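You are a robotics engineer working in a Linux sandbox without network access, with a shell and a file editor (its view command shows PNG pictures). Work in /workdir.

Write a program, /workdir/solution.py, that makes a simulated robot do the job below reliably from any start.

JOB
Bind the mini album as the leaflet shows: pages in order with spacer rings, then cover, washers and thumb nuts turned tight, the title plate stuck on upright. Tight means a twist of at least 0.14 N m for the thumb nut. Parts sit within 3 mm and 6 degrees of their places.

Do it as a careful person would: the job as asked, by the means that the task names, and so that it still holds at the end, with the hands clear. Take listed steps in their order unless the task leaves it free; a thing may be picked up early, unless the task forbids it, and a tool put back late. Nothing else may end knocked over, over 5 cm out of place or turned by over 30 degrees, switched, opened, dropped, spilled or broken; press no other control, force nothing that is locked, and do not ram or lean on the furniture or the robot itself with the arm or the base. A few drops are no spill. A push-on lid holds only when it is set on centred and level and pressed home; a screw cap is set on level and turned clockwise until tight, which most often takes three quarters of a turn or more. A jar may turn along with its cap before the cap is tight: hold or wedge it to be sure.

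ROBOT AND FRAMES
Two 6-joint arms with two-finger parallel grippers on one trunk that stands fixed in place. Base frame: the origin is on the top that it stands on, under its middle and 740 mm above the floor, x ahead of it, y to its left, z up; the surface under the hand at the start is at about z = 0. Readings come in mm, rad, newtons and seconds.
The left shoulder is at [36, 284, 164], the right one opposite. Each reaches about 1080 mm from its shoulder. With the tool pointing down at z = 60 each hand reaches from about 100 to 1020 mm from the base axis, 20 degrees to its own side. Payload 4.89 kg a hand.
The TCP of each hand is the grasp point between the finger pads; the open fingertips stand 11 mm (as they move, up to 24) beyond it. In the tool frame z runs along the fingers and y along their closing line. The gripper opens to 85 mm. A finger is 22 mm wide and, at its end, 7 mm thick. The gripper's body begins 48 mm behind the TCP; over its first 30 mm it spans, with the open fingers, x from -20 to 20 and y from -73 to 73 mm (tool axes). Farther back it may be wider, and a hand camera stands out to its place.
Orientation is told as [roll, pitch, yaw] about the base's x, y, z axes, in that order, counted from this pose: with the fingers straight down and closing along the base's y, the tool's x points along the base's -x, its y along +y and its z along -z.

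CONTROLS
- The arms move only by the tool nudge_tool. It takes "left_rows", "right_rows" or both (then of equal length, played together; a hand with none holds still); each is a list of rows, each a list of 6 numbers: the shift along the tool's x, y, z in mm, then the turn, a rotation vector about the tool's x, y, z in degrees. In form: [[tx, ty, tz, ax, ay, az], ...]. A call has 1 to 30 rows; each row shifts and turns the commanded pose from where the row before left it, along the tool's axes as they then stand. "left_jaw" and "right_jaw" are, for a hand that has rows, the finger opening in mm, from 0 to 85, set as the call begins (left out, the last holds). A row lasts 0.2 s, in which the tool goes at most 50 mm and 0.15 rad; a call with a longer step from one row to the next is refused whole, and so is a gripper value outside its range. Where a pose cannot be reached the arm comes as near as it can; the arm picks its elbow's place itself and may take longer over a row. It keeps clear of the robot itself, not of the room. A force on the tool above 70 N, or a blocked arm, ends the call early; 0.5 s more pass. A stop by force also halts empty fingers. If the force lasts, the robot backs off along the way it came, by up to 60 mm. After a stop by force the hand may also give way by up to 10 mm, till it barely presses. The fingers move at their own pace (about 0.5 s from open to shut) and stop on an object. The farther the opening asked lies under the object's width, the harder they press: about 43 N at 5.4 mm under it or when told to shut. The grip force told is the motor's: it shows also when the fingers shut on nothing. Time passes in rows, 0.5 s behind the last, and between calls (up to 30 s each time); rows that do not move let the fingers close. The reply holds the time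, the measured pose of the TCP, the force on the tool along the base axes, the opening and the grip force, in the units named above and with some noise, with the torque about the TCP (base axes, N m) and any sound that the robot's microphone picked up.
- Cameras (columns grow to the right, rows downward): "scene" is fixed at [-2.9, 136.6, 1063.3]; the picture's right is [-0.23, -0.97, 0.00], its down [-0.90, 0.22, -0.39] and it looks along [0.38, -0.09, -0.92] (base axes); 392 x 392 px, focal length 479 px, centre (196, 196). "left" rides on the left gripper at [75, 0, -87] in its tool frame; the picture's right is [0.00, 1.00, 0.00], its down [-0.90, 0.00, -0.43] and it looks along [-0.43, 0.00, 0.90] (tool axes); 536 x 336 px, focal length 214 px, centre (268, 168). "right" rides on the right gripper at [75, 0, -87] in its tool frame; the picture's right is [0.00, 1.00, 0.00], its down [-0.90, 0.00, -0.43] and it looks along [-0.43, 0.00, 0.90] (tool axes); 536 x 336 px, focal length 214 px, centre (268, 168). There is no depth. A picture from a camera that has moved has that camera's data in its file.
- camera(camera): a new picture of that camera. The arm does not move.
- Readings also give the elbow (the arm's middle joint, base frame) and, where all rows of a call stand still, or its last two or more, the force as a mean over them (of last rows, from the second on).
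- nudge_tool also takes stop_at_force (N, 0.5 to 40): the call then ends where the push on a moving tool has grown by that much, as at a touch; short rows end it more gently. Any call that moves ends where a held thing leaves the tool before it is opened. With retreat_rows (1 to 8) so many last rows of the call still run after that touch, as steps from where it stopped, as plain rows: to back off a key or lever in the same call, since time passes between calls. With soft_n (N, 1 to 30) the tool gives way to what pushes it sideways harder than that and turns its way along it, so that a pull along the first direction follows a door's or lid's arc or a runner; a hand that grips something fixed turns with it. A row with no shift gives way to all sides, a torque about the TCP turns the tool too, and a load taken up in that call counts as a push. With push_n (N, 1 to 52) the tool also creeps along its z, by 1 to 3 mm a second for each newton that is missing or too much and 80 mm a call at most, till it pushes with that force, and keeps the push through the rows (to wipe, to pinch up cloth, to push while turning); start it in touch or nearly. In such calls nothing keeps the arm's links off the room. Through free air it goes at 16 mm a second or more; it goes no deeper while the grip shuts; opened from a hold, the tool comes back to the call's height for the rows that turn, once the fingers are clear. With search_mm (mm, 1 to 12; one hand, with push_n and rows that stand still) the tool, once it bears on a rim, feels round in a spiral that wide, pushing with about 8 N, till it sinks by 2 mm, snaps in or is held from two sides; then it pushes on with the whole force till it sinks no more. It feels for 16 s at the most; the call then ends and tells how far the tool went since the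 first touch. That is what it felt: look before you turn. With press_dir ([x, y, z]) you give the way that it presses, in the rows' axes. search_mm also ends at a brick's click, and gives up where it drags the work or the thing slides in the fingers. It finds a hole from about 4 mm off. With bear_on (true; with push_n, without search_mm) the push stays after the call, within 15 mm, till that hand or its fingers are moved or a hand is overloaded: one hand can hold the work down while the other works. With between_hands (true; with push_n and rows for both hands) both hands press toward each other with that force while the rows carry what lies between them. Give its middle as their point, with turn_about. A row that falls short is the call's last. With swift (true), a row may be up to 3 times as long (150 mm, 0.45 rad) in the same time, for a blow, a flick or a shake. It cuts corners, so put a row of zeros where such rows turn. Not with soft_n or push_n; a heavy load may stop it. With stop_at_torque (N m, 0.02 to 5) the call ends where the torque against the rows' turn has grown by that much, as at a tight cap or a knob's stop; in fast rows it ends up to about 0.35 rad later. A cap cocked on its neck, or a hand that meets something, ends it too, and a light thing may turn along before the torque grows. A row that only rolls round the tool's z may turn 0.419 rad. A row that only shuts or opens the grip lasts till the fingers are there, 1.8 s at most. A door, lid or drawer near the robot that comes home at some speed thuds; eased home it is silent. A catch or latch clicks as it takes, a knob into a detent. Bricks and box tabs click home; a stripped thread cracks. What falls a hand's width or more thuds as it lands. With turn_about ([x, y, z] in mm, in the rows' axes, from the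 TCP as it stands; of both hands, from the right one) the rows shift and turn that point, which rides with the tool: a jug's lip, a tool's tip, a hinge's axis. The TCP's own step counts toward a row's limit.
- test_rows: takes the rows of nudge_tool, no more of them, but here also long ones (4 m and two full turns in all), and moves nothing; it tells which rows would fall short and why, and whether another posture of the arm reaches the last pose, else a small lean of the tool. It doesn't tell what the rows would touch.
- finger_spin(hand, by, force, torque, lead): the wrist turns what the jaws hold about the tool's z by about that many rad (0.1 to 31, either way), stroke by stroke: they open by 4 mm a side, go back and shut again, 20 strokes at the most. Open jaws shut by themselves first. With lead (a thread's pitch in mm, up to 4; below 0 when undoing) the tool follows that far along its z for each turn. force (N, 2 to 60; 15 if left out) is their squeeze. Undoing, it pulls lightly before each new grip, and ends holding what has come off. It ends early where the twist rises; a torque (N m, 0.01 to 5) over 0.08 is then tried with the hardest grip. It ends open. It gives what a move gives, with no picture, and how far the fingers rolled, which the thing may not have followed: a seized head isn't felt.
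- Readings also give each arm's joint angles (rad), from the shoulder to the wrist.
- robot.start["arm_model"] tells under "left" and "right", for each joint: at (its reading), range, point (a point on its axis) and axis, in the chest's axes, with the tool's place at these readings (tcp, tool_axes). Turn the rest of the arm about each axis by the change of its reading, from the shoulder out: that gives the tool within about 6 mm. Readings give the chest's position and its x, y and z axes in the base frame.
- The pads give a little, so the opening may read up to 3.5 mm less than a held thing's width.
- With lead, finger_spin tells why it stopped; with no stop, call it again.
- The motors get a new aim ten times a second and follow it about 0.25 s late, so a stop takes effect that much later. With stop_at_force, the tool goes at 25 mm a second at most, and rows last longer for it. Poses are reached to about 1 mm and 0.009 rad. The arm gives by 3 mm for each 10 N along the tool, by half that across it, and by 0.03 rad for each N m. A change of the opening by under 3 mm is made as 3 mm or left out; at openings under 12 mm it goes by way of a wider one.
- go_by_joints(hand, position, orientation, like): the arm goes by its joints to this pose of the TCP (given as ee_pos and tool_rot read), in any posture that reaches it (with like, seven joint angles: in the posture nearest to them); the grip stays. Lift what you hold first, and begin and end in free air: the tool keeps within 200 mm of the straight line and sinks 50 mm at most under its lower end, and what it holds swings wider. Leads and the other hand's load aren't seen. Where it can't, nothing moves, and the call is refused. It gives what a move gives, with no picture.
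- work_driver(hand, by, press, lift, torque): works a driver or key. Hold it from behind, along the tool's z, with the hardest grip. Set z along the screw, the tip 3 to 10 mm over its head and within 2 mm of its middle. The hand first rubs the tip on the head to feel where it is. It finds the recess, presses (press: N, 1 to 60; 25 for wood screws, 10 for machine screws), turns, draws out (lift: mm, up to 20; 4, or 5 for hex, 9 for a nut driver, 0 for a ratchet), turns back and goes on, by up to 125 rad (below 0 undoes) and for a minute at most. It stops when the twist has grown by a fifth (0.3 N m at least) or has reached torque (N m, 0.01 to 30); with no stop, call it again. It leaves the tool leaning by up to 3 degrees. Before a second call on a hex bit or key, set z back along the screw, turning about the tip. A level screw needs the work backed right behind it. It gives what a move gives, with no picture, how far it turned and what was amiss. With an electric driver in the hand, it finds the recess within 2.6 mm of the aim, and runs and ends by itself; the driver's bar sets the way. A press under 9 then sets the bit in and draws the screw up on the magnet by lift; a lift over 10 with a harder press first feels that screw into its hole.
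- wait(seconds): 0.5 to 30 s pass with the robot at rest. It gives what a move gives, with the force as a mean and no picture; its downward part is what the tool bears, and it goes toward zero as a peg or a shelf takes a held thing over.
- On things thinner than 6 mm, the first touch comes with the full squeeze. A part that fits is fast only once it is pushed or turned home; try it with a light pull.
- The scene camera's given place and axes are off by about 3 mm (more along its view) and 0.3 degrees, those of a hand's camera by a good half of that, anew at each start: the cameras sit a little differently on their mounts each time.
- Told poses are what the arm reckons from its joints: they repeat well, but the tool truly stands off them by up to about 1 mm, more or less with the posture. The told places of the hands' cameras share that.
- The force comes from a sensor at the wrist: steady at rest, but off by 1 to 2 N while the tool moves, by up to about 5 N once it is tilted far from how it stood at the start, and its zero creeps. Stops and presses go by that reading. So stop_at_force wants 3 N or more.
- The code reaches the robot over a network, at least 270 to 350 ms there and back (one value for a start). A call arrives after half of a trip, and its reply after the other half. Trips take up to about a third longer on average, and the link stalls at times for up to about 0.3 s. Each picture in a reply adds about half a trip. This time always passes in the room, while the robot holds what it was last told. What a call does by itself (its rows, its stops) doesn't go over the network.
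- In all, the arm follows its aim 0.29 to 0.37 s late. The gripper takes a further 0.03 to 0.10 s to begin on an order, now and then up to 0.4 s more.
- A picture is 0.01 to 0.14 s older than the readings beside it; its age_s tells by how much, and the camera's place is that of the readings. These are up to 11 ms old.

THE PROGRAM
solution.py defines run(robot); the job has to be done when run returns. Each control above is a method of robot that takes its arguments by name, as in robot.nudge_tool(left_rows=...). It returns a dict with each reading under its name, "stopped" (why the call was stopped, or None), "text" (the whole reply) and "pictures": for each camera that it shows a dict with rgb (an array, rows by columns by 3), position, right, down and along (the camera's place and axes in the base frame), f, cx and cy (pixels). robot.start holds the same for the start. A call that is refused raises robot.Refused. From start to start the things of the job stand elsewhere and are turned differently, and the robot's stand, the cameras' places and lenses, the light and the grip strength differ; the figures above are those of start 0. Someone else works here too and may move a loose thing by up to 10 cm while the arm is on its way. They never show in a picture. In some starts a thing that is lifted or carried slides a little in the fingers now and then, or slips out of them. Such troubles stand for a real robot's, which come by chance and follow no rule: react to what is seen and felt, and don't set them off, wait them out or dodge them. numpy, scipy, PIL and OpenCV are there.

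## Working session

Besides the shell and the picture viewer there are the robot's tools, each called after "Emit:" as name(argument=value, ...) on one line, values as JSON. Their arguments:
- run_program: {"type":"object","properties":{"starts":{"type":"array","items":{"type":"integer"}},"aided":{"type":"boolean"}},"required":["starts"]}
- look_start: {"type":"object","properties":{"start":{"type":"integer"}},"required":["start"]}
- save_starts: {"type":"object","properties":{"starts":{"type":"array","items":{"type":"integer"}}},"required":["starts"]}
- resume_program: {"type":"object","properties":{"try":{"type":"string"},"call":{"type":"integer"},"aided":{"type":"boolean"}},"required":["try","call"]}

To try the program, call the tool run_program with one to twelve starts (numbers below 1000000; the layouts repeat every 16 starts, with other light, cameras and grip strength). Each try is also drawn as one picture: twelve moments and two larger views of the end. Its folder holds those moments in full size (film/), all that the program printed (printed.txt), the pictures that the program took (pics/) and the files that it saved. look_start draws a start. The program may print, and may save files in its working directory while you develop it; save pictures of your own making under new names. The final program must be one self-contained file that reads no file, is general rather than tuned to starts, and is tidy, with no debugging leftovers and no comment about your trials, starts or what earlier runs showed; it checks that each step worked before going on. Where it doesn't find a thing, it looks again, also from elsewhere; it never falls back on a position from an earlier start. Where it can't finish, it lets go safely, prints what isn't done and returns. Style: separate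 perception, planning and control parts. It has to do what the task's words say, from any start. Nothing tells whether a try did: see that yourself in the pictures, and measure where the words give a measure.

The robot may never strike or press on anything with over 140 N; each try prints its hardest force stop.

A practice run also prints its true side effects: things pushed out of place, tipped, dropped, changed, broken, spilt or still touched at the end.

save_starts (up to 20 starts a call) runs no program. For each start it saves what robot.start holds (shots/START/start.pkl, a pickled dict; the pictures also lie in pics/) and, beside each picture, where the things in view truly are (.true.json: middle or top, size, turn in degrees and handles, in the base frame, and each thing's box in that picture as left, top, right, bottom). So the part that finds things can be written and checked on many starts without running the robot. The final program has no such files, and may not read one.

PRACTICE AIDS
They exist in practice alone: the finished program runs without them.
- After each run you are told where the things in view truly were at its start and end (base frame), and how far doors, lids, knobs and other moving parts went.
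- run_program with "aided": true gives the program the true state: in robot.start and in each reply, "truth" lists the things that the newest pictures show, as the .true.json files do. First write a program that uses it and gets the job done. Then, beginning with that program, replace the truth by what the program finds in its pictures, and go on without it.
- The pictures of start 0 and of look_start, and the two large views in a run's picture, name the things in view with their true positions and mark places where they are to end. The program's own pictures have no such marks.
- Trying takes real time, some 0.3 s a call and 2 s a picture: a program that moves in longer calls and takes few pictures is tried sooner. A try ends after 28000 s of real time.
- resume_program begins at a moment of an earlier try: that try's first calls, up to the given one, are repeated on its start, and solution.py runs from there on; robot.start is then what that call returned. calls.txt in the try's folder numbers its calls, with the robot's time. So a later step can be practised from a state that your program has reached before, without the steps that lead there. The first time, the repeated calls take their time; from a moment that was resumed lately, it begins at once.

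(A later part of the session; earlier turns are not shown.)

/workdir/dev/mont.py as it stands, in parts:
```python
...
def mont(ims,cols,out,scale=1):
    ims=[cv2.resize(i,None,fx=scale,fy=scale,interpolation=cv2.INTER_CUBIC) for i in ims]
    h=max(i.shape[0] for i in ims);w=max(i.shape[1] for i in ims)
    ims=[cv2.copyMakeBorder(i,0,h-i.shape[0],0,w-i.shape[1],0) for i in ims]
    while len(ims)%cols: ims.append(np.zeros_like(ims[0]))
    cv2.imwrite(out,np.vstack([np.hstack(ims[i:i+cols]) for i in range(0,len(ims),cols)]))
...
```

```bash
cd /workdir; for r in runs/013*; do cat $r/log.txt | grep -v "^left go" | cut -c1-200; done
```

```text
mode 17.5 90 22
0.5 (21.7, 1.9, False, [-0.1, 0.1, 0.4]) (21.7, 1.4, False, [0.2, 0.0, -0.3]) [([370.0, 340.0, 24.0], -90.0, 0)]
1 (21.7, 0.8, False, [0.3, 0.1, 0.6]) (21.7, 1.0, False, [0.2, -0.2, 0.1]) [([370.0, 340.0, 25.0], -90.0, 0)]
1 (21.7, 2.5, False, [-0.2, 0.1, 0.8]) (21.7, 2.4, False, [-0.4, -0.2, 0.0]) [([370.0, 341.0, 25.0], -90.0, 0)]
1.5 (21.3, 3.4, False, [0.2, -0.1, 0.9]) (21.3, 3.7, False, [0.2, -0.2, -0.2]) [([370.0, 340.0, 25.0], -90.0, 1)]
1.5 (21.3, 4.2, False, [0.2, 0.2, 3.0]) (21.3, 3.4, False, [0.2, -0.3, 0.1]) [([370.0, 341.0, 25.0], -90.0, 0)]
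RESYNC [370.  340.   41.7] [0.3 0.1 0. ] [0. 0. 0.] ['heard: crack', 'stopped in row 5 (left hand): the held thing left the tool; the commanded pose is now the measured one']
2 (19.6, 0.1, True, [-0.1, 0.0, 0.4]) (19.6, 0.0, False, [0.2, -0.1, 0.0]) [([370.0, 341.0, 19.0], -90.0, 0)]
mode 12 0 54
0.5 (53.6, 0.6, False, [-0.1, -0.2, -0.1]) (53.6, 0.2, False, [-0.3, 0.0, -0.3]) [([370.0, 340.0, 25.0], -90.0, 0)]
1 (53.6, 0.2, False, [0.2, 0.0, 0.2]) (53.6, 0.2, False, [-0.1, -0.2, -0.5]) [([370.0, 340.0, 25.0], -90.0, 0)]
1 (53.6, 0.3, False, [-0.1, 0.1, -0.1]) (53.6, 0.3, False, [-0.4, 0.1, -0.6]) [([370.0, 340.0, 26.0], -90.0, 0)]
1.5 (53.1, 1.2, False, [0.2, -0.1, 0.5]) (53.1, 1.5, False, [0.3, 0.1, -0.6]) [([369.0, 340.0, 25.0], -90.0, 0)]
1.5 (53.1, 1.4, False, [0.0, 0.0, 0.3]) (53.1, 0.5, False, [-0.1, -0.1, -0.3]) [([370.0, 340.0, 25.0], -90.0, 0)]
2 (52.8, 2.3, False, [-0.2, 0.0, 0.5]) (52.8, 2.1, False, [-0.2, -0.3, -0.3]) [([370.0, 340.0, 25.0], -90.0, 0)]
2 (52.0, 6.1, False, [-0.2, 0.1, 0.7]) (52.0, 6.4, False, [-0.2, 0.0, -0.4]) [([369.0, 340.0, 25.0], -90.0, 0)]
2 (52.5, 5.1, False, [-0.1, 0.1, 1.4]) (52.5, 6.0, False, [-0.3, 0.1, -0.3]) [([369.0, 340.0, 25.0], -90.0, 0)]
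2.5 (52.8, 3.2, False, [-0.2, 0.1, 1.2]) (52.8, 3.1, False, [0.0, 0.1, -0.3]) [([369.0, 340.0, 25.0], -90.0, 0)]
2.5 (52.8, 3.7, False, [0.1, 0.1, 0.8]) (52.8, 3.7, False, [0.1, 0.0, -0.2]) [([370.0, 340.0, 25.0], -90.0, 0)]
3 (52.5, 3.7, False, [-0.1, 0.1, 1.0]) (52.5, 3.9, False, [0.1, -0.1, -0.5]) [([370.0, 340.0, 25.0], -90.0, 0)]
3 (52.5, 4.4, False, [0.2, -0.4, 0.8]) (52.5, 4.1, False, [-0.2, 0.0, -0.5]) [([369.0, 341.0, 25.0], -90.0, 0)]
4 (52.0, 6.9, False, [0.0, 0.0, 0.8]) (52.0, 6.8, False, [0.0, -0.1, -0.4]) [([369.0, 341.0, 25.0], -90.0, 0)]
RESYNC [370.         340.          38.29411765] [-0.5 -0.6 -0.2] [-0. -0. -0.] ['stopped in row 3 (left hand): the held thing left the tool; the commanded pose is now the measured one']
4 (51.5, 8.3, False, [-0.8, -0.2, 4.1]) (50.4, 1.6, False, [0.2, 0.1, -0.9]) [([369.0, 340.0, 19.0], -90.0, 1)]
5 (50.4, 3.8, False, [-2.2, -3.9, 2.3]) (49.9, 2.9, False, [0.2, -0.5, -0.6]) [([369.0, 341.0, 24.0], -89.0, 1)]
6 (49.6, 5.4, False, [0.1, 0.2, 1.2]) (49.6, 5.1, False, [0.1, -0.5, -0.3]) [([369.0, 340.0, 24.0], -90.0, 0)]
7 (49.3, 6.9, False, [0.1, -0.6, 1.0]) (49.3, 6.8, False, [0.1, -0.1, -0.5]) [([369.0, 340.0, 25.0], -90.0, 0)]
mode 17.5 0 54
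0.5 (53.4, 0.9, False, [0.0, 0.0, 0.6]) (53.4, 0.6, False, [0.1, 0.2, -0.2]) [([370.0, 241.0, 25.0], -90.0, 0)]
1 (53.4, 0.7, False, [0.4, 0.0, -0.1]) (53.4, 0.3, False, [0.5, -0.1, -0.6]) [([370.0, 240.0, 25.0], -90.0, 0)]
1 (53.4, 0.1, False, [0.2, 0.2, 0.3]) (53.4, 0.3, False, [0.2, 0.2, -0.2]) [([370.0, 240.0, 25.0], -90.0, 0)]
1.5 (53.0, 2.1, False, [0.0, -0.2, 0.7]) (53.0, 1.1, False, [0.3, -0.2, -0.4]) [([370.0, 240.0, 24.0], -90.0, 0)]
1.5 (53.4, 0.6, False, [1.0, -0.2, 0.1]) (53.4, 1.0, False, [0.2, -0.5, -0.5]) [([370.0, 240.0, 25.0], -90.0, 0)]
2 (53.0, 2.0, False, [0.2, -0.5, 0.3]) (53.0, 2.4, False, [0.1, -0.1, -0.3]) [([370.0, 240.0, 25.0], -90.0, 0)]
2 (52.6, 3.4, False, [-0.5, -0.3, 0.5]) (52.6, 3.0, False, [0.2, -0.3, -1.0]) [([370.0, 241.0, 25.0], -90.0, 0)]
RESYNC [370.         240.          37.79411765] [0.  0.3 0.1] [-0.  0. -0.] ['heard: crack', 'stopped in row 4 (left hand): the held thing left the tool; the commanded pose is now the measured one']
2 (52.6, 0.0, True, [-0.1, -0.5, 0.2]) (52.6, 0.0, False, [0.3, 0.3, -0.2]) [([370.0, 241.0, 19.0], -90.0, 0)]
mode 12 90 22
0.5 (21.5, 1.8, False, [-0.1, 0.2, 0.6]) (21.5, 0.5, False, [-0.2, -0.2, 1.0]) [([370.0, 240.0, 25.0], -90.0, 0)]
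1 (21.5, 0.9, False, [-0.5, -0.2, 0.1]) (21.5, 0.7, False, [0.4, -0.1, -0.2]) [([370.0, 240.0, 25.0], -90.0, 0)]
1 (21.5, 0.2, False, [-0.2, -0.3, 0.4]) (21.5, 0.5, False, [-0.4, 0.2, 0.3]) [([370.0, 240.0, 25.0], -90.0, 0)]
1.5 (21.2, 1.9, False, [-0.8, -0.1, 0.6]) (21.2, 2.8, False, [-0.3, 0.2, -0.2]) [([370.0, 240.0, 25.0], -90.0, 0)]
1.5 (21.2, 3.6, False, [-0.3, -0.3, 0.9]) (21.2, 3.0, False, [0.6, -0.3, -0.2]) [([370.0, 241.0, 25.0], -90.0, 0)]
2 (21.2, 3.9, False, [0.9, -0.3, 0.5]) (21.2, 3.6, False, [1.1, 0.8, 0.6]) [([370.0, 241.0, 25.0], -90.0, 0)]
2 (21.2, 4.4, False, [0.2, 0.2, -0.5]) (21.2, 4.1, False, [0.4, -0.2, 0.1]) [([370.0, 241.0, 25.0], -90.0, 0)]
2 (21.2, 4.4, False, [0.5, 1.2, 1.0]) (21.2, 4.0, False, [0.1, 0.1, -0.3]) [([370.0, 241.0, 25.0], -90.0, 0)]
RESYNC [370.  240.   36.2] [ 0.3 -0.1  0.2] [0. 0. 0.] ['heard: crack', 'stopped in row 5 (left hand): the held thing left the tool; the commanded pose is now the measured one']
2.5 (20.0, 0.1, True, [0.5, -0.3, 0.5]) (20.0, 0.0, False, [0.3, -0.1, -0.2]) [([370.0, 241.0, 19.0], -90.0, 0)]
```

```bash
cd /workdir; ls; ls dev runs; cat dev/base.py; cat dev/exp1.py
```

```text
dev
pics
runs
shots
solution.py
start0
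view
dev:
ba.py
base.py
exp1.py
exp2.py
lg.sh
mont.py

runs:
002_start0
003_start0
004_start0
005_start0
006_start0
007_start0
008_start0
009_start0
010_start0
011_start0
012_start0
012_start13
012_start4
013_start0
013_start1
013_start13
013_start4
import numpy as np, pickle, time
from scipy.spatial.transform import Rotation as Rot
VERB=False
_f=open('log.txt','w')
def LOG(*a): print(*a,file=_f,flush=True)
R0=np.diag([-1.,1.,-1.])
def rmat(rpy): return Rot.from_euler('xyz',rpy).as_matrix()@R0
def rdeg(r,p,y): return rmat(np.radians([r,p,y]))
class Arm:
    def __init__(s,robot,side):
        s.r=robot;s.side=side;s.last=robot.start
        s.p=np.array(robot.start[side+'_ee_pos'],float);s.R=rmat(robot.start[side+'_tool_rot'])
    def rows(s,p,R,step=45,ang=0.13):
        p=np.array(p,float)
        rv=Rot.from_matrix(s.R.T@R).as_rotvec()
        n=int(max(1,np.ceil(np.linalg.norm(p-s.p)/step),np.ceil(np.linalg.norm(rv)/ang)))
        rows=[];Rc=s.R
        for i in range(n):
            rows.append([*map(float,Rc.T@(p-s.p)/n),*map(float,np.degrees(rv/n))])
            Rc=Rc@Rot.from_rotvec(rv/n).as_matrix()
        return rows
    def go(s,p,R=None,jaw=None,step=45,still=0,**kw):
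        R=s.R if R is None else R
        rows=s.rows(p,R,step)+[[0]*6]*still
        for i in range(0,len(rows),30):
            a={s.side+'_rows':rows[i:i+30]}
            if jaw is not None:a[s.side+'_jaw']=jaw
            t=time.time()
            s.last=s.r.nudge_tool(**a,**kw)
        s.p=np.array(p,float);s.R=R
        o=s.last
        mp,mR=meas(s);e=mp-s.p;er=Rot.from_matrix(mR@s.R.T).as_rotvec()
        if o['stopped'] and 'as much' in o['stopped']: s.p[2]=mp[2]
        elif o['stopped'] or np.abs(e).max()>1.5 or np.abs(er).max()>0.012:
            LOG('RESYNC',s.p,e.round(1),er.round(3),[l for l in o['text'].split('\n') if not l.startswith(('time_s','left_','right_','chest','left joints','right joints'))]);s.p,s.R=mp,mR
        elif np.abs(o[s.side+'_ft_force']).max()<2: s.p=s.p+0.2*e;s.R=Rot.from_rotvec(0.2*er).as_matrix()@s.R
        if VERB or (o["stopped"] and "as much" not in o["stopped"]): LOG(s.side,'go',np.round(p,1),'->',o[s.side+'_ee_pos'],o[s.side+'_tool_rot'],'F',o[s.side+'_ft_force'],'w',o[s.side+'_gripper_width'],o[s.side+'_grip_force'],o['stopped'],list(o.get('pictures',{})),'t',o['time_s'])
        return o
    def shot(s,name):
        o=s.r.camera(camera=s.side)
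        pickle.dump(o,open(name+'.pkl','wb'))
        return o
def meas(a): return np.array(a.last[a.side+'_ee_pos']),rmat(a.last[a.side+'_tool_rot'])
def trim(a,p,R,n=4,tol=0.15):
    for i in range(n):
        mp,mR=meas(a);e=np.array(p)-mp;er=Rot.from_matrix(R@mR.T).as_rotvec()
        if np.abs(e).max()<=tol and np.abs(er).max()<0.0025: break
        a.go(a.p+e,Rot.from_rotvec(er).as_matrix()@a.R)
def sync(a):
    a.p,a.R=meas(a)

def rep(tag,a,o):
    s=a.side;a.last=o
    extra=[l for l in o['text'].split('\n') if not l.startswith(('time_s','left_','right_','chest','left joints','right joints'))]
    LOG(tag,o[s+'_ee_pos'],o[s+'_tool_rot'],'F',o[s+'_ft_force'],'T',o[s+'_torque'],'w',o[s+'_gripper_width'],o[s+'_grip_force'],'t',o['time_s'],extra)
def tr(o,name,near):
    T=[t for t in o.get('truth',[]) if name in t['name']]
    if not T: return None
    t=min(T,key=lambda t:np.linalg.norm(np.array(t['centre'][:len(near)])-near))
    return t['centre'],t['yaw'],t['tilt']
def tip(w): return float(np.interp(w,[0,16,24,40,57,70,85],[24.1,24.5,24.1,22.6,19.8,16.3,11]))
HEX=[(0,0)]+[(r*np.cos(a),r*np.sin(a)) for r,n,o in((1,6,0),(1.75,6,30),(2,6,0)) for a in np.radians(o+360/n*np.arange(n))]
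def down(a,z,step,f=3):
    o=a.go([a.p[0],a.p[1],z],step=step,stop_at_force=f)
    if o['stopped']: a.p[2]=o[a.side+'_ee_pos'][2]
    return bool(o['stopped'])
def pick(a,xy,yaw,w,ztip,pre=14):
    R=rdeg(0,0,yaw)
    a.go([a.p[0],a.p[1],125]);a.go([*xy,125],R,jaw=min(85,w+pre))
    a.go([*xy,ztip+tip(w)+22],still=1);a.shot(f'pre{N[0]}')
    a.go([*xy,ztip+tip(w)]);a.go(a.p);a.go(a.p,jaw=max(0,w-8),still=3);rep('grip',a,a.last);a.shot(f'grip{N[0]}')
    g=meas(a)[0]
    a.go([*xy,125]);return g
N=[0]
def wiggle(a,amp):
    t=np.arange(21);rad=np.minimum(t/18*amp,(20-t)/2);P=np.c_[rad*np.cos(t*0.9),rad*np.sin(t*0.9)]
    o=a.r.nudge_tool(**{a.side+'_rows':[[*map(float,d),0,0,0,0] for d in np.diff(P,axis=0)]},push_n=2.5);rep('  wiggle',a,o);a.p[2]=o[a.side+'_ee_pos'][2]
def thread(a,xy,drop,zseat):
    N[0]+=1
    a.go([*xy,72+drop+16],still=1);o=a.shot(f'hover{N[0]}')
    xy=np.array(xy,float);level=72
    for k,d in enumerate(HEX):
        a.go([a.p[0],a.p[1],level+drop+2]);a.go([*(xy+np.array(d)*1.4),level+drop+2])
        if not down(a,level+drop-3.5,0.6): break
        rep(f'  blocked {level} {k}',a,a.last)
    else: LOG('FAILED');raise SystemExit
    if zseat>=63: rep('  on',a,a.last);return
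    a.go([a.p[0],a.p[1],63+drop+2])
    if down(a,63+drop-3.5,0.6):
        rep('  step',a,a.last)
        for amp in (0.8,1.2,1.5):
            if a.p[2]<63+drop-2: break
            wiggle(a,amp)
    s=a.p[2]>zseat+drop+3 and down(a,zseat+drop+3,3,5);s2=down(a,zseat+drop-2,0.7,3);rep(f'  seat {s} {s2} want {zseat+drop:.1f}',a,a.last)
def release(a,w,name):
    a.go(a.p,jaw=w+8,still=2);a.go([a.p[0],a.p[1],125]);o=a.shot(f'after{N[0]}');LOG('   now',name,[ (t['centre'],t['yaw'],t['tilt']) for t in o['truth'] if name in t['name'] and abs(t['centre'][0]-380)<30 and abs(t['centre'][1]-85)<60])
def run(robot):
    L=Arm(robot,'left');Rr=Arm(robot,'right')
    Rr.go([430,-330,300])
    posts=[np.array([389.6,127.2]),np.array([389.6,43.6])];mid=(posts[0]+posts[1])/2
    rings=[(388,233,8),(281,208,8),(340,-26,8),(471,23,8),(200,-140,8),(175,-5,0),(135,12,0),(575,354,0)]
    z=12
    for i,c in enumerate([(370,-170),(265,340),(470,340),(265,-170)]):
        A=L
        if i==1: L.go([520,400,300]);A=Rr;Rr.go([400,-100,125],rdeg(0,0,0))
        g=pick(A,(c[0]-6.3,c[1]),90,24,20.5)
        thread(A,mid+[-25.0,0],g[2]-16,z);release(A,24,'page');z+=3
        if i==1: Rr.go([430,-300,300],rdeg(0,0,0))
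        for j in range(2):
            r=rings[2*i+j];g=pick(L,r[:2],0,16,r[2]+2)
            thread(L,posts[j]+g[:2]-r[:2],g[2]-r[2],z);release(L,16,'ring')
        z+=8
    g=pick(L,(470.5,-170),90,57,13);thread(L,mid+[-19,0],g[2]-16,z);release(L,57,'cover');z+=4
    for j,r in enumerate([(460,210),(460,-40)]):
        g=pick(L,r,0,24,15.5);thread(L,posts[j]+g[:2]-r,g[2]-16,z);release(L,24,'washer')
    for j,r in enumerate([(470,145),(351,229)]):
        g=pick(L,r,0,20,11);thread(L,posts[j]+g[:2]-r,g[2]-8,63)
        break
```

```bash
cd /workdir; cat dev/mont.py; cat dev/ba.py; cat dev/lg.sh; cat solution.py
```

```text
import cv2,numpy as np,sys
def mont(ims,cols,out,scale=1):
    ims=[cv2.resize(i,None,fx=scale,fy=scale,interpolation=cv2.INTER_CUBIC) for i in ims]
    h=max(i.shape[0] for i in ims);w=max(i.shape[1] for i in ims)
    ims=[cv2.copyMakeBorder(i,0,h-i.shape[0],0,w-i.shape[1],0) for i in ims]
    while len(ims)%cols: ims.append(np.zeros_like(ims[0]))
    cv2.imwrite(out,np.vstack([np.hstack(ims[i:i+cols]) for i in range(0,len(ims),cols)]))
import pickle,json
def loadpic(path):
    j=json.load(open(path.replace('.png','.json')));j['rgb']=cv2.imread(path)[...,::-1].copy()
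    for k in ('position','right','down','along'): j[k]=np.array(j[k],float)
    return j
def proj(pic,P):
    d=np.asarray(P,float)-pic['position'];a=d@pic['along']
    return np.stack([pic['cx']+pic['f']*(d@pic['right'])/a,pic['cy']+pic['f']*(d@pic['down'])/a],-1)
def rect(pic,c,z,hx,hy,res=0.15,grid=5):
    xs=c[0]+hx-np.arange(int(2*hx/res))*res; ys=c[1]+hy-np.arange(int(2*hy/res))*res
    X,Y=np.meshgrid(xs,ys,indexing='ij')
    uv=proj(pic,np.stack([X,Y,np.full_like(X,z)],-1)).astype(np.float32)-0.5
    im=cv2.remap(pic['rgb'][...,::-1].copy(),uv[...,0],uv[...,1],cv2.INTER_CUBIC)
    if grid:
        for gx in np.arange(-int(hx/grid)*grid,hx,grid):
            for gy in np.arange(-int(hy/grid)*grid,hy,grid):
                r=int(round((hx-gx)/res));cc=int(round((hy-gy)/res))
                cv2.circle(im,(cc,r),2 if (gx%10==0 and gy%10==0) else 1,(255,255,0) if gx and gy else (0,0,255),-1)
    return im
from scipy.spatial.transform import Rotation as Rot
def fix(p,t,rdeg):
    p=dict(p);A=np.stack([p['right'],p['down'],p['along']],1)
    p['position']=p['position']+A@np.array(t);A=A@Rot.from_rotvec(np.radians(rdeg)).as_matrix()
    p['right'],p['down'],p['along']=A.T;return p
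def vrect(pic,c,h=14,res=0.07):
    v=np.array(c)-pic['position'];v[2]=0;v/=np.linalg.norm(v);r=np.cross(v,[0,0,1.])
    s=np.arange(-h,h,res);A,B=np.meshgrid(s,-s)
    uv=proj(pic,np.array(c)+A[...,None]*r+B[...,None]*np.array([0,0,1.])).astype(np.float32)-0.5
    im=cv2.remap(pic['rgb'][...,::-1].copy(),uv[...,0],uv[...,1],cv2.INTER_CUBIC)
    for a in range(-12,13,2):
        for b in range(-12,13,2): cv2.circle(im,(int((a+h)/res),int((h-b)/res)),1,(255,255,0) if a and b else (0,0,255),-1)
    return im
import sys,pickle,glob,numpy as np,cv2,re
from scipy.optimize import least_squares
from scipy.spatial.transform import Rotation as Rot
side=sys.argv[2]
fs=sorted(glob.glob(f'{sys.argv[1]}/{side}cal*.pkl'),key=lambda s:int(re.findall(r'(\d+)\.pkl',s)[0]))
O=[pickle.load(open(f,'rb')) for f in fs]
P=[o['pictures'][side] for o in O]
sift=cv2.SIFT_create(contrastThreshold=0.02,enable_precise_upscale=True)
K=[]
for p in P:
    g=cv2.cvtColor(p['rgb'],cv2.COLOR_RGB2GRAY);m=np.full(g.shape,255,np.uint8);m[195:,:200]=0;m[195:,336:]=0;m[290:]=0
    k,d=sift.detectAndCompute(g,m);K.append((np.array([x.pt for x in k])+0.5,d))
def rays(p,uv,x):
    A=np.stack([p['right'],p['down'],p['along']],1)
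    n=(uv-[p['cx'],p['cy']])/(p['f']*(1+x[6]));n=n*(1+x[7]*(n**2).sum(1,keepdims=True))
    d=np.c_[n,np.ones(len(n))]@(A@Rot.from_rotvec(x[3:6]).as_matrix()).T
    return p['position']+A@x[:3],d/np.linalg.norm(d,axis=1,keepdims=True)
M=[];bf=cv2.BFMatcher()
def epi(i,j,a,b,x):
    o1,d1=rays(P[i],a,x);o2,d2=rays(P[j],b,x)
    n=np.cross(d1,d2);s=np.linalg.norm(n,axis=1)
    t1=np.einsum('ij,ij->i',np.cross(o2-o1,d2),n)/s**2
    return (n@(o2-o1))/s/np.abs(t1)*214,o1+d1*t1[:,None],s
for i in range(len(P)):
  for j in range(i):
    m=[a for a,b in bf.knnMatch(K[i][1],K[j][1],k=2) if a.distance<0.7*b.distance]
    if len(m)<3: continue
    a=K[i][0][[x.queryIdx for x in m]];b=K[j][0][[x.trainIdx for x in m]]
    e,X,s=epi(i,j,a,b,np.zeros(8));ok=(abs(e)<5)&(s>0.15)&(X[:,2]>-20)&(X[:,2]<270)
    if ok.sum():M.append((i,j,a[ok],b[ok]))
print(sum(len(m[2]) for m in M),'matches')
for free in ([0,1,2,3,4,5],[0,1,2,3,4,5,6],[0,1,2,3,4,5,6,7]):
    def full(y): x=np.zeros(8);x[free]=y;return x
    f=lambda y:np.concatenate([epi(*m,full(y))[0] for m in M])
    r=least_squares(f,np.zeros(len(free)),loss='cauchy',f_scale=0.3,x_scale='jac')
    x=full(r.x);print('t',x[:3].round(2),'rot',np.degrees(x[3:6]).round(3),'f,k',x[6:].round(4),'med',np.median(abs(r.fun)).round(3),'cost',r.cost.round(1))
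    Z=np.concatenate([epi(*m,x)[1] for m in M]);sel=(abs(Z[:,0]-370)<25)&(abs(Z[:,1]-85)<58);print('  back z',np.median(Z[sel,2]),sel.sum())
sed -e "s/.stopped in row [0-9]* ([a-z]* hand): the force.*//" -e "s/the left tool went since the first touch//" -e 's/ T \[[^]]*\]//' $1/log.txt | cut -c1-${2:-220}
import numpy as np, pickle, time
from scipy.spatial.transform import Rotation as Rot
VERB=False
_f=open('log.txt','w')
def LOG(*a): print(*a,file=_f,flush=True)
R0=np.diag([-1.,1.,-1.])
def rmat(rpy): return Rot.from_euler('xyz',rpy).as_matrix()@R0
def rdeg(r,p,y): return rmat(np.radians([r,p,y]))
class Arm:
    def __init__(s,robot,side):
        s.r=robot;s.side=side;s.last=robot.start
        s.p=np.array(robot.start[side+'_ee_pos'],float);s.R=rmat(robot.start[side+'_tool_rot'])
    def rows(s,p,R,step=45,ang=0.13):
        p=np.array(p,float)
        rv=Rot.from_matrix(s.R.T@R).as_rotvec()
        n=int(max(1,np.ceil(np.linalg.norm(p-s.p)/step),np.ceil(np.linalg.norm(rv)/ang)))
        rows=[];Rc=s.R
        for i in range(n):
            rows.append([*map(float,Rc.T@(p-s.p)/n),*map(float,np.degrees(rv/n))])
            Rc=Rc@Rot.from_rotvec(rv/n).as_matrix()
        return rows
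    def go(s,p,R=None,jaw=None,step=45,still=0,**kw):
        R=s.R if R is None else R
        rows=s.rows(p,R,step)+[[0]*6]*still
        for i in range(0,len(rows),30):
            a={s.side+'_rows':rows[i:i+30]}
            if jaw is not None:a[s.side+'_jaw']=jaw
            t=time.time()
            s.last=s.r.nudge_tool(**a,**kw)
        s.p=np.array(p,float);s.R=R
        o=s.last
        mp,mR=meas(s);e=mp-s.p;er=Rot.from_matrix(mR@s.R.T).as_rotvec()
        if o['stopped'] and 'as much' in o['stopped']: s.p[2]=mp[2]
        elif o['stopped'] or np.abs(e).max()>1.5 or np.abs(er).max()>0.012:
            LOG('RESYNC',s.p,e.round(1),er.round(3),[l for l in o['text'].split('\n') if not l.startswith(('time_s','left_','right_','chest','left joints','right joints'))]);s.p,s.R=mp,mR
        elif np.abs(o[s.side+'_ft_force']).max()<2: s.p=s.p+0.2*e;s.R=Rot.from_rotvec(0.2*er).as_matrix()@s.R
        if VERB or (o["stopped"] and "as much" not in o["stopped"]): LOG(s.side,'go',np.round(p,1),'->',o[s.side+'_ee_pos'],o[s.side+'_tool_rot'],'F',o[s.side+'_ft_force'],'w',o[s.side+'_gripper_width'],o[s.side+'_grip_force'],o['stopped'],list(o.get('pictures',{})),'t',o['time_s'])
        return o
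    def shot(s,name):
        o=s.r.camera(camera=s.side)
        pickle.dump(o,open(name+'.pkl','wb'))
        return o
def meas(a): return np.array(a.last[a.side+'_ee_pos']),rmat(a.last[a.side+'_tool_rot'])
def trim(a,p,R,n=4,tol=0.15):
    for i in range(n):
        mp,mR=meas(a);e=np.array(p)-mp;er=Rot.from_matrix(R@mR.T).as_rotvec()
        if np.abs(e).max()<=tol and np.abs(er).max()<0.0025: break
        a.go(a.p+e,Rot.from_rotvec(er).as_matrix()@a.R)
def sync(a):
    a.p,a.R=meas(a)

def rep(tag,a,o):
    s=a.side;a.last=o
    extra=[l for l in o['text'].split('\n') if not l.startswith(('time_s','left_','right_','chest','left joints','right joints'))]
    LOG(tag,o[s+'_ee_pos'],o[s+'_tool_rot'],'F',o[s+'_ft_force'],'T',o[s+'_torque'],'w',o[s+'_gripper_width'],o[s+'_grip_force'],'t',o['time_s'],extra)
def tr(o,name,near):
    T=[t for t in o.get('truth',[]) if name in t['name']]
    if not T: return None
    t=min(T,key=lambda t:np.linalg.norm(np.array(t['centre'][:len(near)])-near))
    return t['centre'],t['yaw'],t['tilt']
def tip(w): return float(np.interp(w,[0,16,24,40,57,70,85],[24.1,24.5,24.1,22.6,19.8,16.3,11]))
HEX=[(0,0)]+[(r*np.cos(a),r*np.sin(a)) for r,n,o in((1,6,0),(1.75,6,30),(2,6,0)) for a in np.radians(o+360/n*np.arange(n))]
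def down(a,z,step,f=3):
    o=a.go([a.p[0],a.p[1],z],step=step,stop_at_force=f)
    if o['stopped']: a.p[2]=o[a.side+'_ee_pos'][2]
    return bool(o['stopped'])
def pick(a,xy,yaw,w,ztip,pre=14):
    R=rdeg(0,0,yaw)
    a.go([a.p[0],a.p[1],125]);a.go([*xy,125],R,jaw=min(85,w+pre))
    a.go([*xy,ztip+tip(w)+22],still=1);a.shot(f'pre{N[0]}')
    a.go([*xy,ztip+tip(w)]);a.go(a.p);a.go(a.p,jaw=max(0,w-8),still=3);rep('grip',a,a.last);a.shot(f'grip{N[0]}')
    g=meas(a)[0]
    a.go([*xy,125]);return g
N=[0]
def wiggle(a,amp):
    t=np.arange(21);rad=np.minimum(t/18*amp,(20-t)/2);P=np.c_[rad*np.cos(t*0.9),rad*np.sin(t*0.9)]
    o=a.r.nudge_tool(**{a.side+'_rows':[[*map(float,d),0,0,0,0] for d in np.diff(P,axis=0)]},push_n=2.5);rep('  wiggle',a,o);a.p[2]=o[a.side+'_ee_pos'][2]
def thread(a,xy,drop,zseat):
    N[0]+=1
    a.go([*xy,72+drop+16],still=1);o=a.shot(f'hover{N[0]}')
    xy=np.array(xy,float);level=72
    for k,d in enumerate(HEX):
        a.go([a.p[0],a.p[1],level+drop+2]);a.go([*(xy+np.array(d)*1.4),level+drop+2])
        if not down(a,level+drop-3.5,0.6): break
        rep(f'  blocked {level} {k}',a,a.last)
    else: LOG('FAILED');raise SystemExit
    if zseat>=63: rep('  on',a,a.last);return
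    a.go([a.p[0],a.p[1],63+drop+2])
    if down(a,63+drop-3.5,0.6):
        rep('  step',a,a.last)
        for amp in (0.8,1.2,1.5):
            if a.p[2]<63+drop-2: break
            wiggle(a,amp)
    s=a.p[2]>zseat+drop+3 and down(a,zseat+drop+3,3,5);s2=down(a,zseat+drop-2,0.7,3);rep(f'  seat {s} {s2} want {zseat+drop:.1f}',a,a.last)
def release(a,w,name):
    a.go(a.p,jaw=w+8,still=2);a.go([a.p[0],a.p[1],125]);o=a.shot(f'after{N[0]}');LOG('   now',name,[ (t['centre'],t['yaw'],t['tilt']) for t in o['truth'] if name in t['name'] and abs(t['centre'][0]-380)<30 and abs(t['centre'][1]-85)<60])


def run(robot):
    L=Arm(robot,'left');Z=[[0]*6]
    c=np.array([t['centre'] for t in robot.start['truth'] if 'title' in t['name']][0][:2])
    def st(tag,n='plate'):
        o=L.shot(tag);return [(t['centre'],t['yaw'],t['tilt']) for t in o['truth'] if n in t['name']]
    x=robot.start['left_ee_pos'][0]
    zt,yaw,W={523:(17.5,90,22),553:(12,90,22),536:(17.5,0,54),607:(12,0,54)}[int(x)]
    LOG('mode',zt,yaw,W)
    L.go([*c,125],rdeg(0,0,yaw),jaw=W+12)
    p=np.array([*c,zt+tip(W)])
    L.go(p,still=1);L.go(L.p)
    for k,d in enumerate((0.5,1,1,1.5,1.5,2,2,2,2.5,2.5,3,3,4,4,5,6,7)):
        o=L.go(p,jaw=W+4,still=2)
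        o=L.go(p,jaw=W-d,still=4);a=(o['left_gripper_width'],o['left_grip_force'],'crack' in o['text'],o['left_ft_force'])
        o=L.go(p+[0,0,6],step=2);b=(o['left_gripper_width'],o['left_grip_force'],'crack' in o['text'],o['left_ft_force'])
        LOG(d,a,b,st(f'up{k}'))
        o=L.go(p,step=2)
        if a[2] or b[2] or 'crack' in o['text']: break
```

View /workdir/start0/pics/000_scene.png

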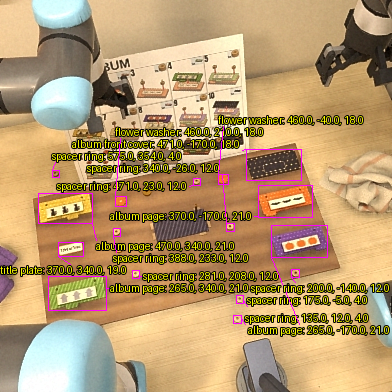

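View /workdir/start0/pics/000_left.png

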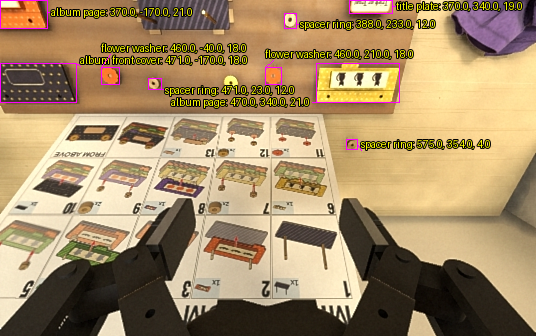

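```bash
cd /workdir; ls runs/003_start0 | head -60; ls runs/009_start0 | tr '\n' ' '; ls shots/0 shots/0/pics; cat shots/0/pics/*scene.true.json | head -60; ls view | head -50
```

```text
calls.txt
film
film.png
leftcal0.pkl
leftcal1.pkl
leftcal10.pkl
leftcal11.pkl
leftcal12.pkl
leftcal2.pkl
leftcal3.pkl
leftcal4.pkl
leftcal5.pkl
leftcal6.pkl
leftcal7.pkl
leftcal8.pkl
leftcal9.pkl
leftjaw0.pkl
leftjaw16.pkl
leftjaw24.pkl
leftjaw40.pkl
leftjaw57.pkl
leftjaw70.pkl
leftjaw85.pkl
pics
printed.txt
rightcal13.pkl
rightcal14.pkl
rightcal15.pkl
rightcal16.pkl
rightcal17.pkl
rightcal18.pkl
rightcal19.pkl
rightcal20.pkl
rightcal21.pkl
rightcal22.pkl
rightcal23.pkl
rightcal24.pkl
rightcal25.pkl
rightjaw0.pkl
rightjaw24.pkl
rightjaw85.pkl
solution.py
after1.pkl after10.pkl after11.pkl after12.pkl after13.pkl after14.pkl after15.pkl after2.pkl after3.pkl after4.pkl after5.pkl after6.pkl after7.pkl after8.pkl after9.pkl calls.txt film film.png grip0.pkl grip1.pkl grip10.pkl grip11.pkl grip12.pkl grip13.pkl grip14.pkl grip15.pkl grip2.pkl grip3.pkl grip4.pkl grip5.pkl grip6.pkl grip7.pkl grip8.pkl grip9.pkl hover1.pkl hover10.pkl hover11.pkl hover12.pkl hover13.pkl hover14.pkl hover15.pkl hover16.pkl hover2.pkl hover3.pkl hover4.pkl hover5.pkl hover6.pkl hover7.pkl hover8.pkl hover9.pkl log.txt pics pre0.pkl pre1.pkl pre10.pkl pre11.pkl pre12.pkl pre13.pkl pre14.pkl pre15.pkl pre2.pkl pre3.pkl pre4.pkl pre5.pkl pre6.pkl pre7.pkl pre8.pkl pre9.pkl printed.txt solution.py shots/0:
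pics
start.pkl

shots/0/pics:
000_left.json
000_left.png
000_left.true.json
000_right.json
000_right.png
000_right.true.json
000_scene.json
000_scene.png
000_scene.true.json
{"time_s": 0.0, "things": [{"name": "album page", "centre": [370.0, -170.0, 21.0], "size": [120.0, 56.0, 11.0], "yaw": -90.0, "tilt": 0, "foot_top_z": [16.0, 27.0], "box": [258, 185, 312, 217]}, {"name": "spacer ring", "centre": [471.0, 23.0, 12.0], "size": [16.0, 16.0, 8.0], "yaw": -134.0, "tilt": 0, "foot_top_z": [8.0, 16.0], "box": [193, 178, 200, 185]}, {"name": "spacer ring", "centre": [281.0, 208.0, 12.0], "size": [16.0, 16.0, 8.0], "yaw": 68.0, "tilt": 0, "foot_top_z": [8.0, 16.0], "box": [132, 270, 139, 278]}, {"name": "album page", "centre": [265.0, 340.0, 21.0], "size": [120.0, 56.0, 11.0], "yaw": -90.0, "tilt": 0, "foot_top_z": [16.0, 27.0], "box": [48, 276, 106, 310]}, {"name": "spacer ring", "centre": [175.0, -5.0, 4.0], "size": [16.0, 16.0, 8.0], "yaw": -117.0, "tilt": 0, "foot_top_z": [0.0, 8.0], "box": [236, 295, 243, 303]}, {"name": "spacer ring", "centre": [135.0, 12.0, 4.0], "size": [16.0, 16.0, 8.0], "yaw": -107.0, "tilt": 0, "foot_top_z": [0.0, 8.0], "box": [233, 315, 241, 323]}, {"name": "album page", "centre": [470.0, 340.0, 21.0], "size": [120.0, 56.0, 11.0], "yaw": -90.0, "tilt": 0, "foot_top_z": [16.0, 27.0], "box": [38, 193, 92, 223]}, {"name": "spacer ring", "centre": [388.0, 233.0, 12.0], "size": [16.0, 16.0, 8.0], "yaw": 178.0, "tilt": 0, "foot_top_z": [8.0, 16.0], "box": [113, 228, 120, 236]}, {"name": "spacer ring", "centre": [340.0, -26.0, 12.0], "size": [16.0, 16.0, 8.0], "yaw": -156.0, "tilt": 0, "foot_top_z": [8.0, 16.0], "box": [226, 223, 234, 231]}, {"name": "album page", "centre": [265.0, -170.0, 21.0], "size": [120.0, 56.0, 11.0], "yaw": -90.0, "tilt": 0, "foot_top_z":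 [16.0, 27.0], "box": [271, 225, 327, 257]}, {"name": "spacer ring", "centre": [575.0, 354.0, 4.0], "size": [16.0, 16.0, 8.0], "yaw": -108.0, "tilt": 0, "foot_top_z": [0.0, 8.0], "box": [52, 170, 59, 177]}, {"name": "spacer ring", "centre": [200.0, -140.0, 12.0], "size": [16.0, 16.0, 8.0], "yaw": -157.0, "tilt": 0, "foot_top_z": [8.0, 16.0], "box": [291, 269, 299, 277]}, {"name": "album front cover", "centre": [471.0, -170.0, 18.0], "size": [124.0, 57.0, 4.0], "yaw": -90.0, "tilt": 0, "foot_top_z": [16.0, 20.0], "box": [246, 149, 301, 180]}, {"name": "title plate", "centre": [370.0, 340.0, 19.0], "size": [54.0, 22.0, 6.0], "yaw": -90.0, "tilt": 0, "foot_top_z": [16.0, 22.0], "box": [58, 242, 83, 256]}, {"name": "flower washer", "centre": [460.0, 210.0, 18.0], "size": [24.0, 24.0, 3.0], "yaw": -90.0, "tilt": 0, "foot_top_z": [16.0, 19.0], "box": [115, 196, 126, 206]}, {"name": "flower washer", "centre": [460.0, -40.0, 18.0], "size": [24.0, 24.0, 3.0], "yaw": -90.0, "tilt": 0, "foot_top_z": [16.0, 19.0], "box": [218, 174, 228, 184]}]}a.png
b.png
scene0.png
scene1.png
scene2.png
scene3.png
scene_b.png
```

```bash
cd /workdir; cat > /tmp/v.py <<'E'
import sys;sys.path.insert(0,'dev')
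from mont import *
ims=[]
for i in range(13):
    o=pickle.load(open(f'runs/003_start0/leftcal{i}.pkl','rb'));ims.append(o['pictures']['left']['rgb'][...,::-1].copy())
    print(i,o['left_ee_pos'],np.degrees(o['left_tool_rot']).round(0))
mont(ims[:12],3,'view/a.png')
ims=[cv2.imread(f'shots/{s}/pics/000_scene.png') for s in range(16)]
mont(ims,4,'view/b.png')
E
python3 /tmp/v.py
```

```text
Traceback (most recent call last):
  File "/tmp/v.py", line 6, in <module>
    print(i,o['left_ee_pos'],np.degrees(o['left_tool_rot']).round(0))
            ~^^^^^^^^^^^^^^^
KeyError: 'left_ee_pos'
```

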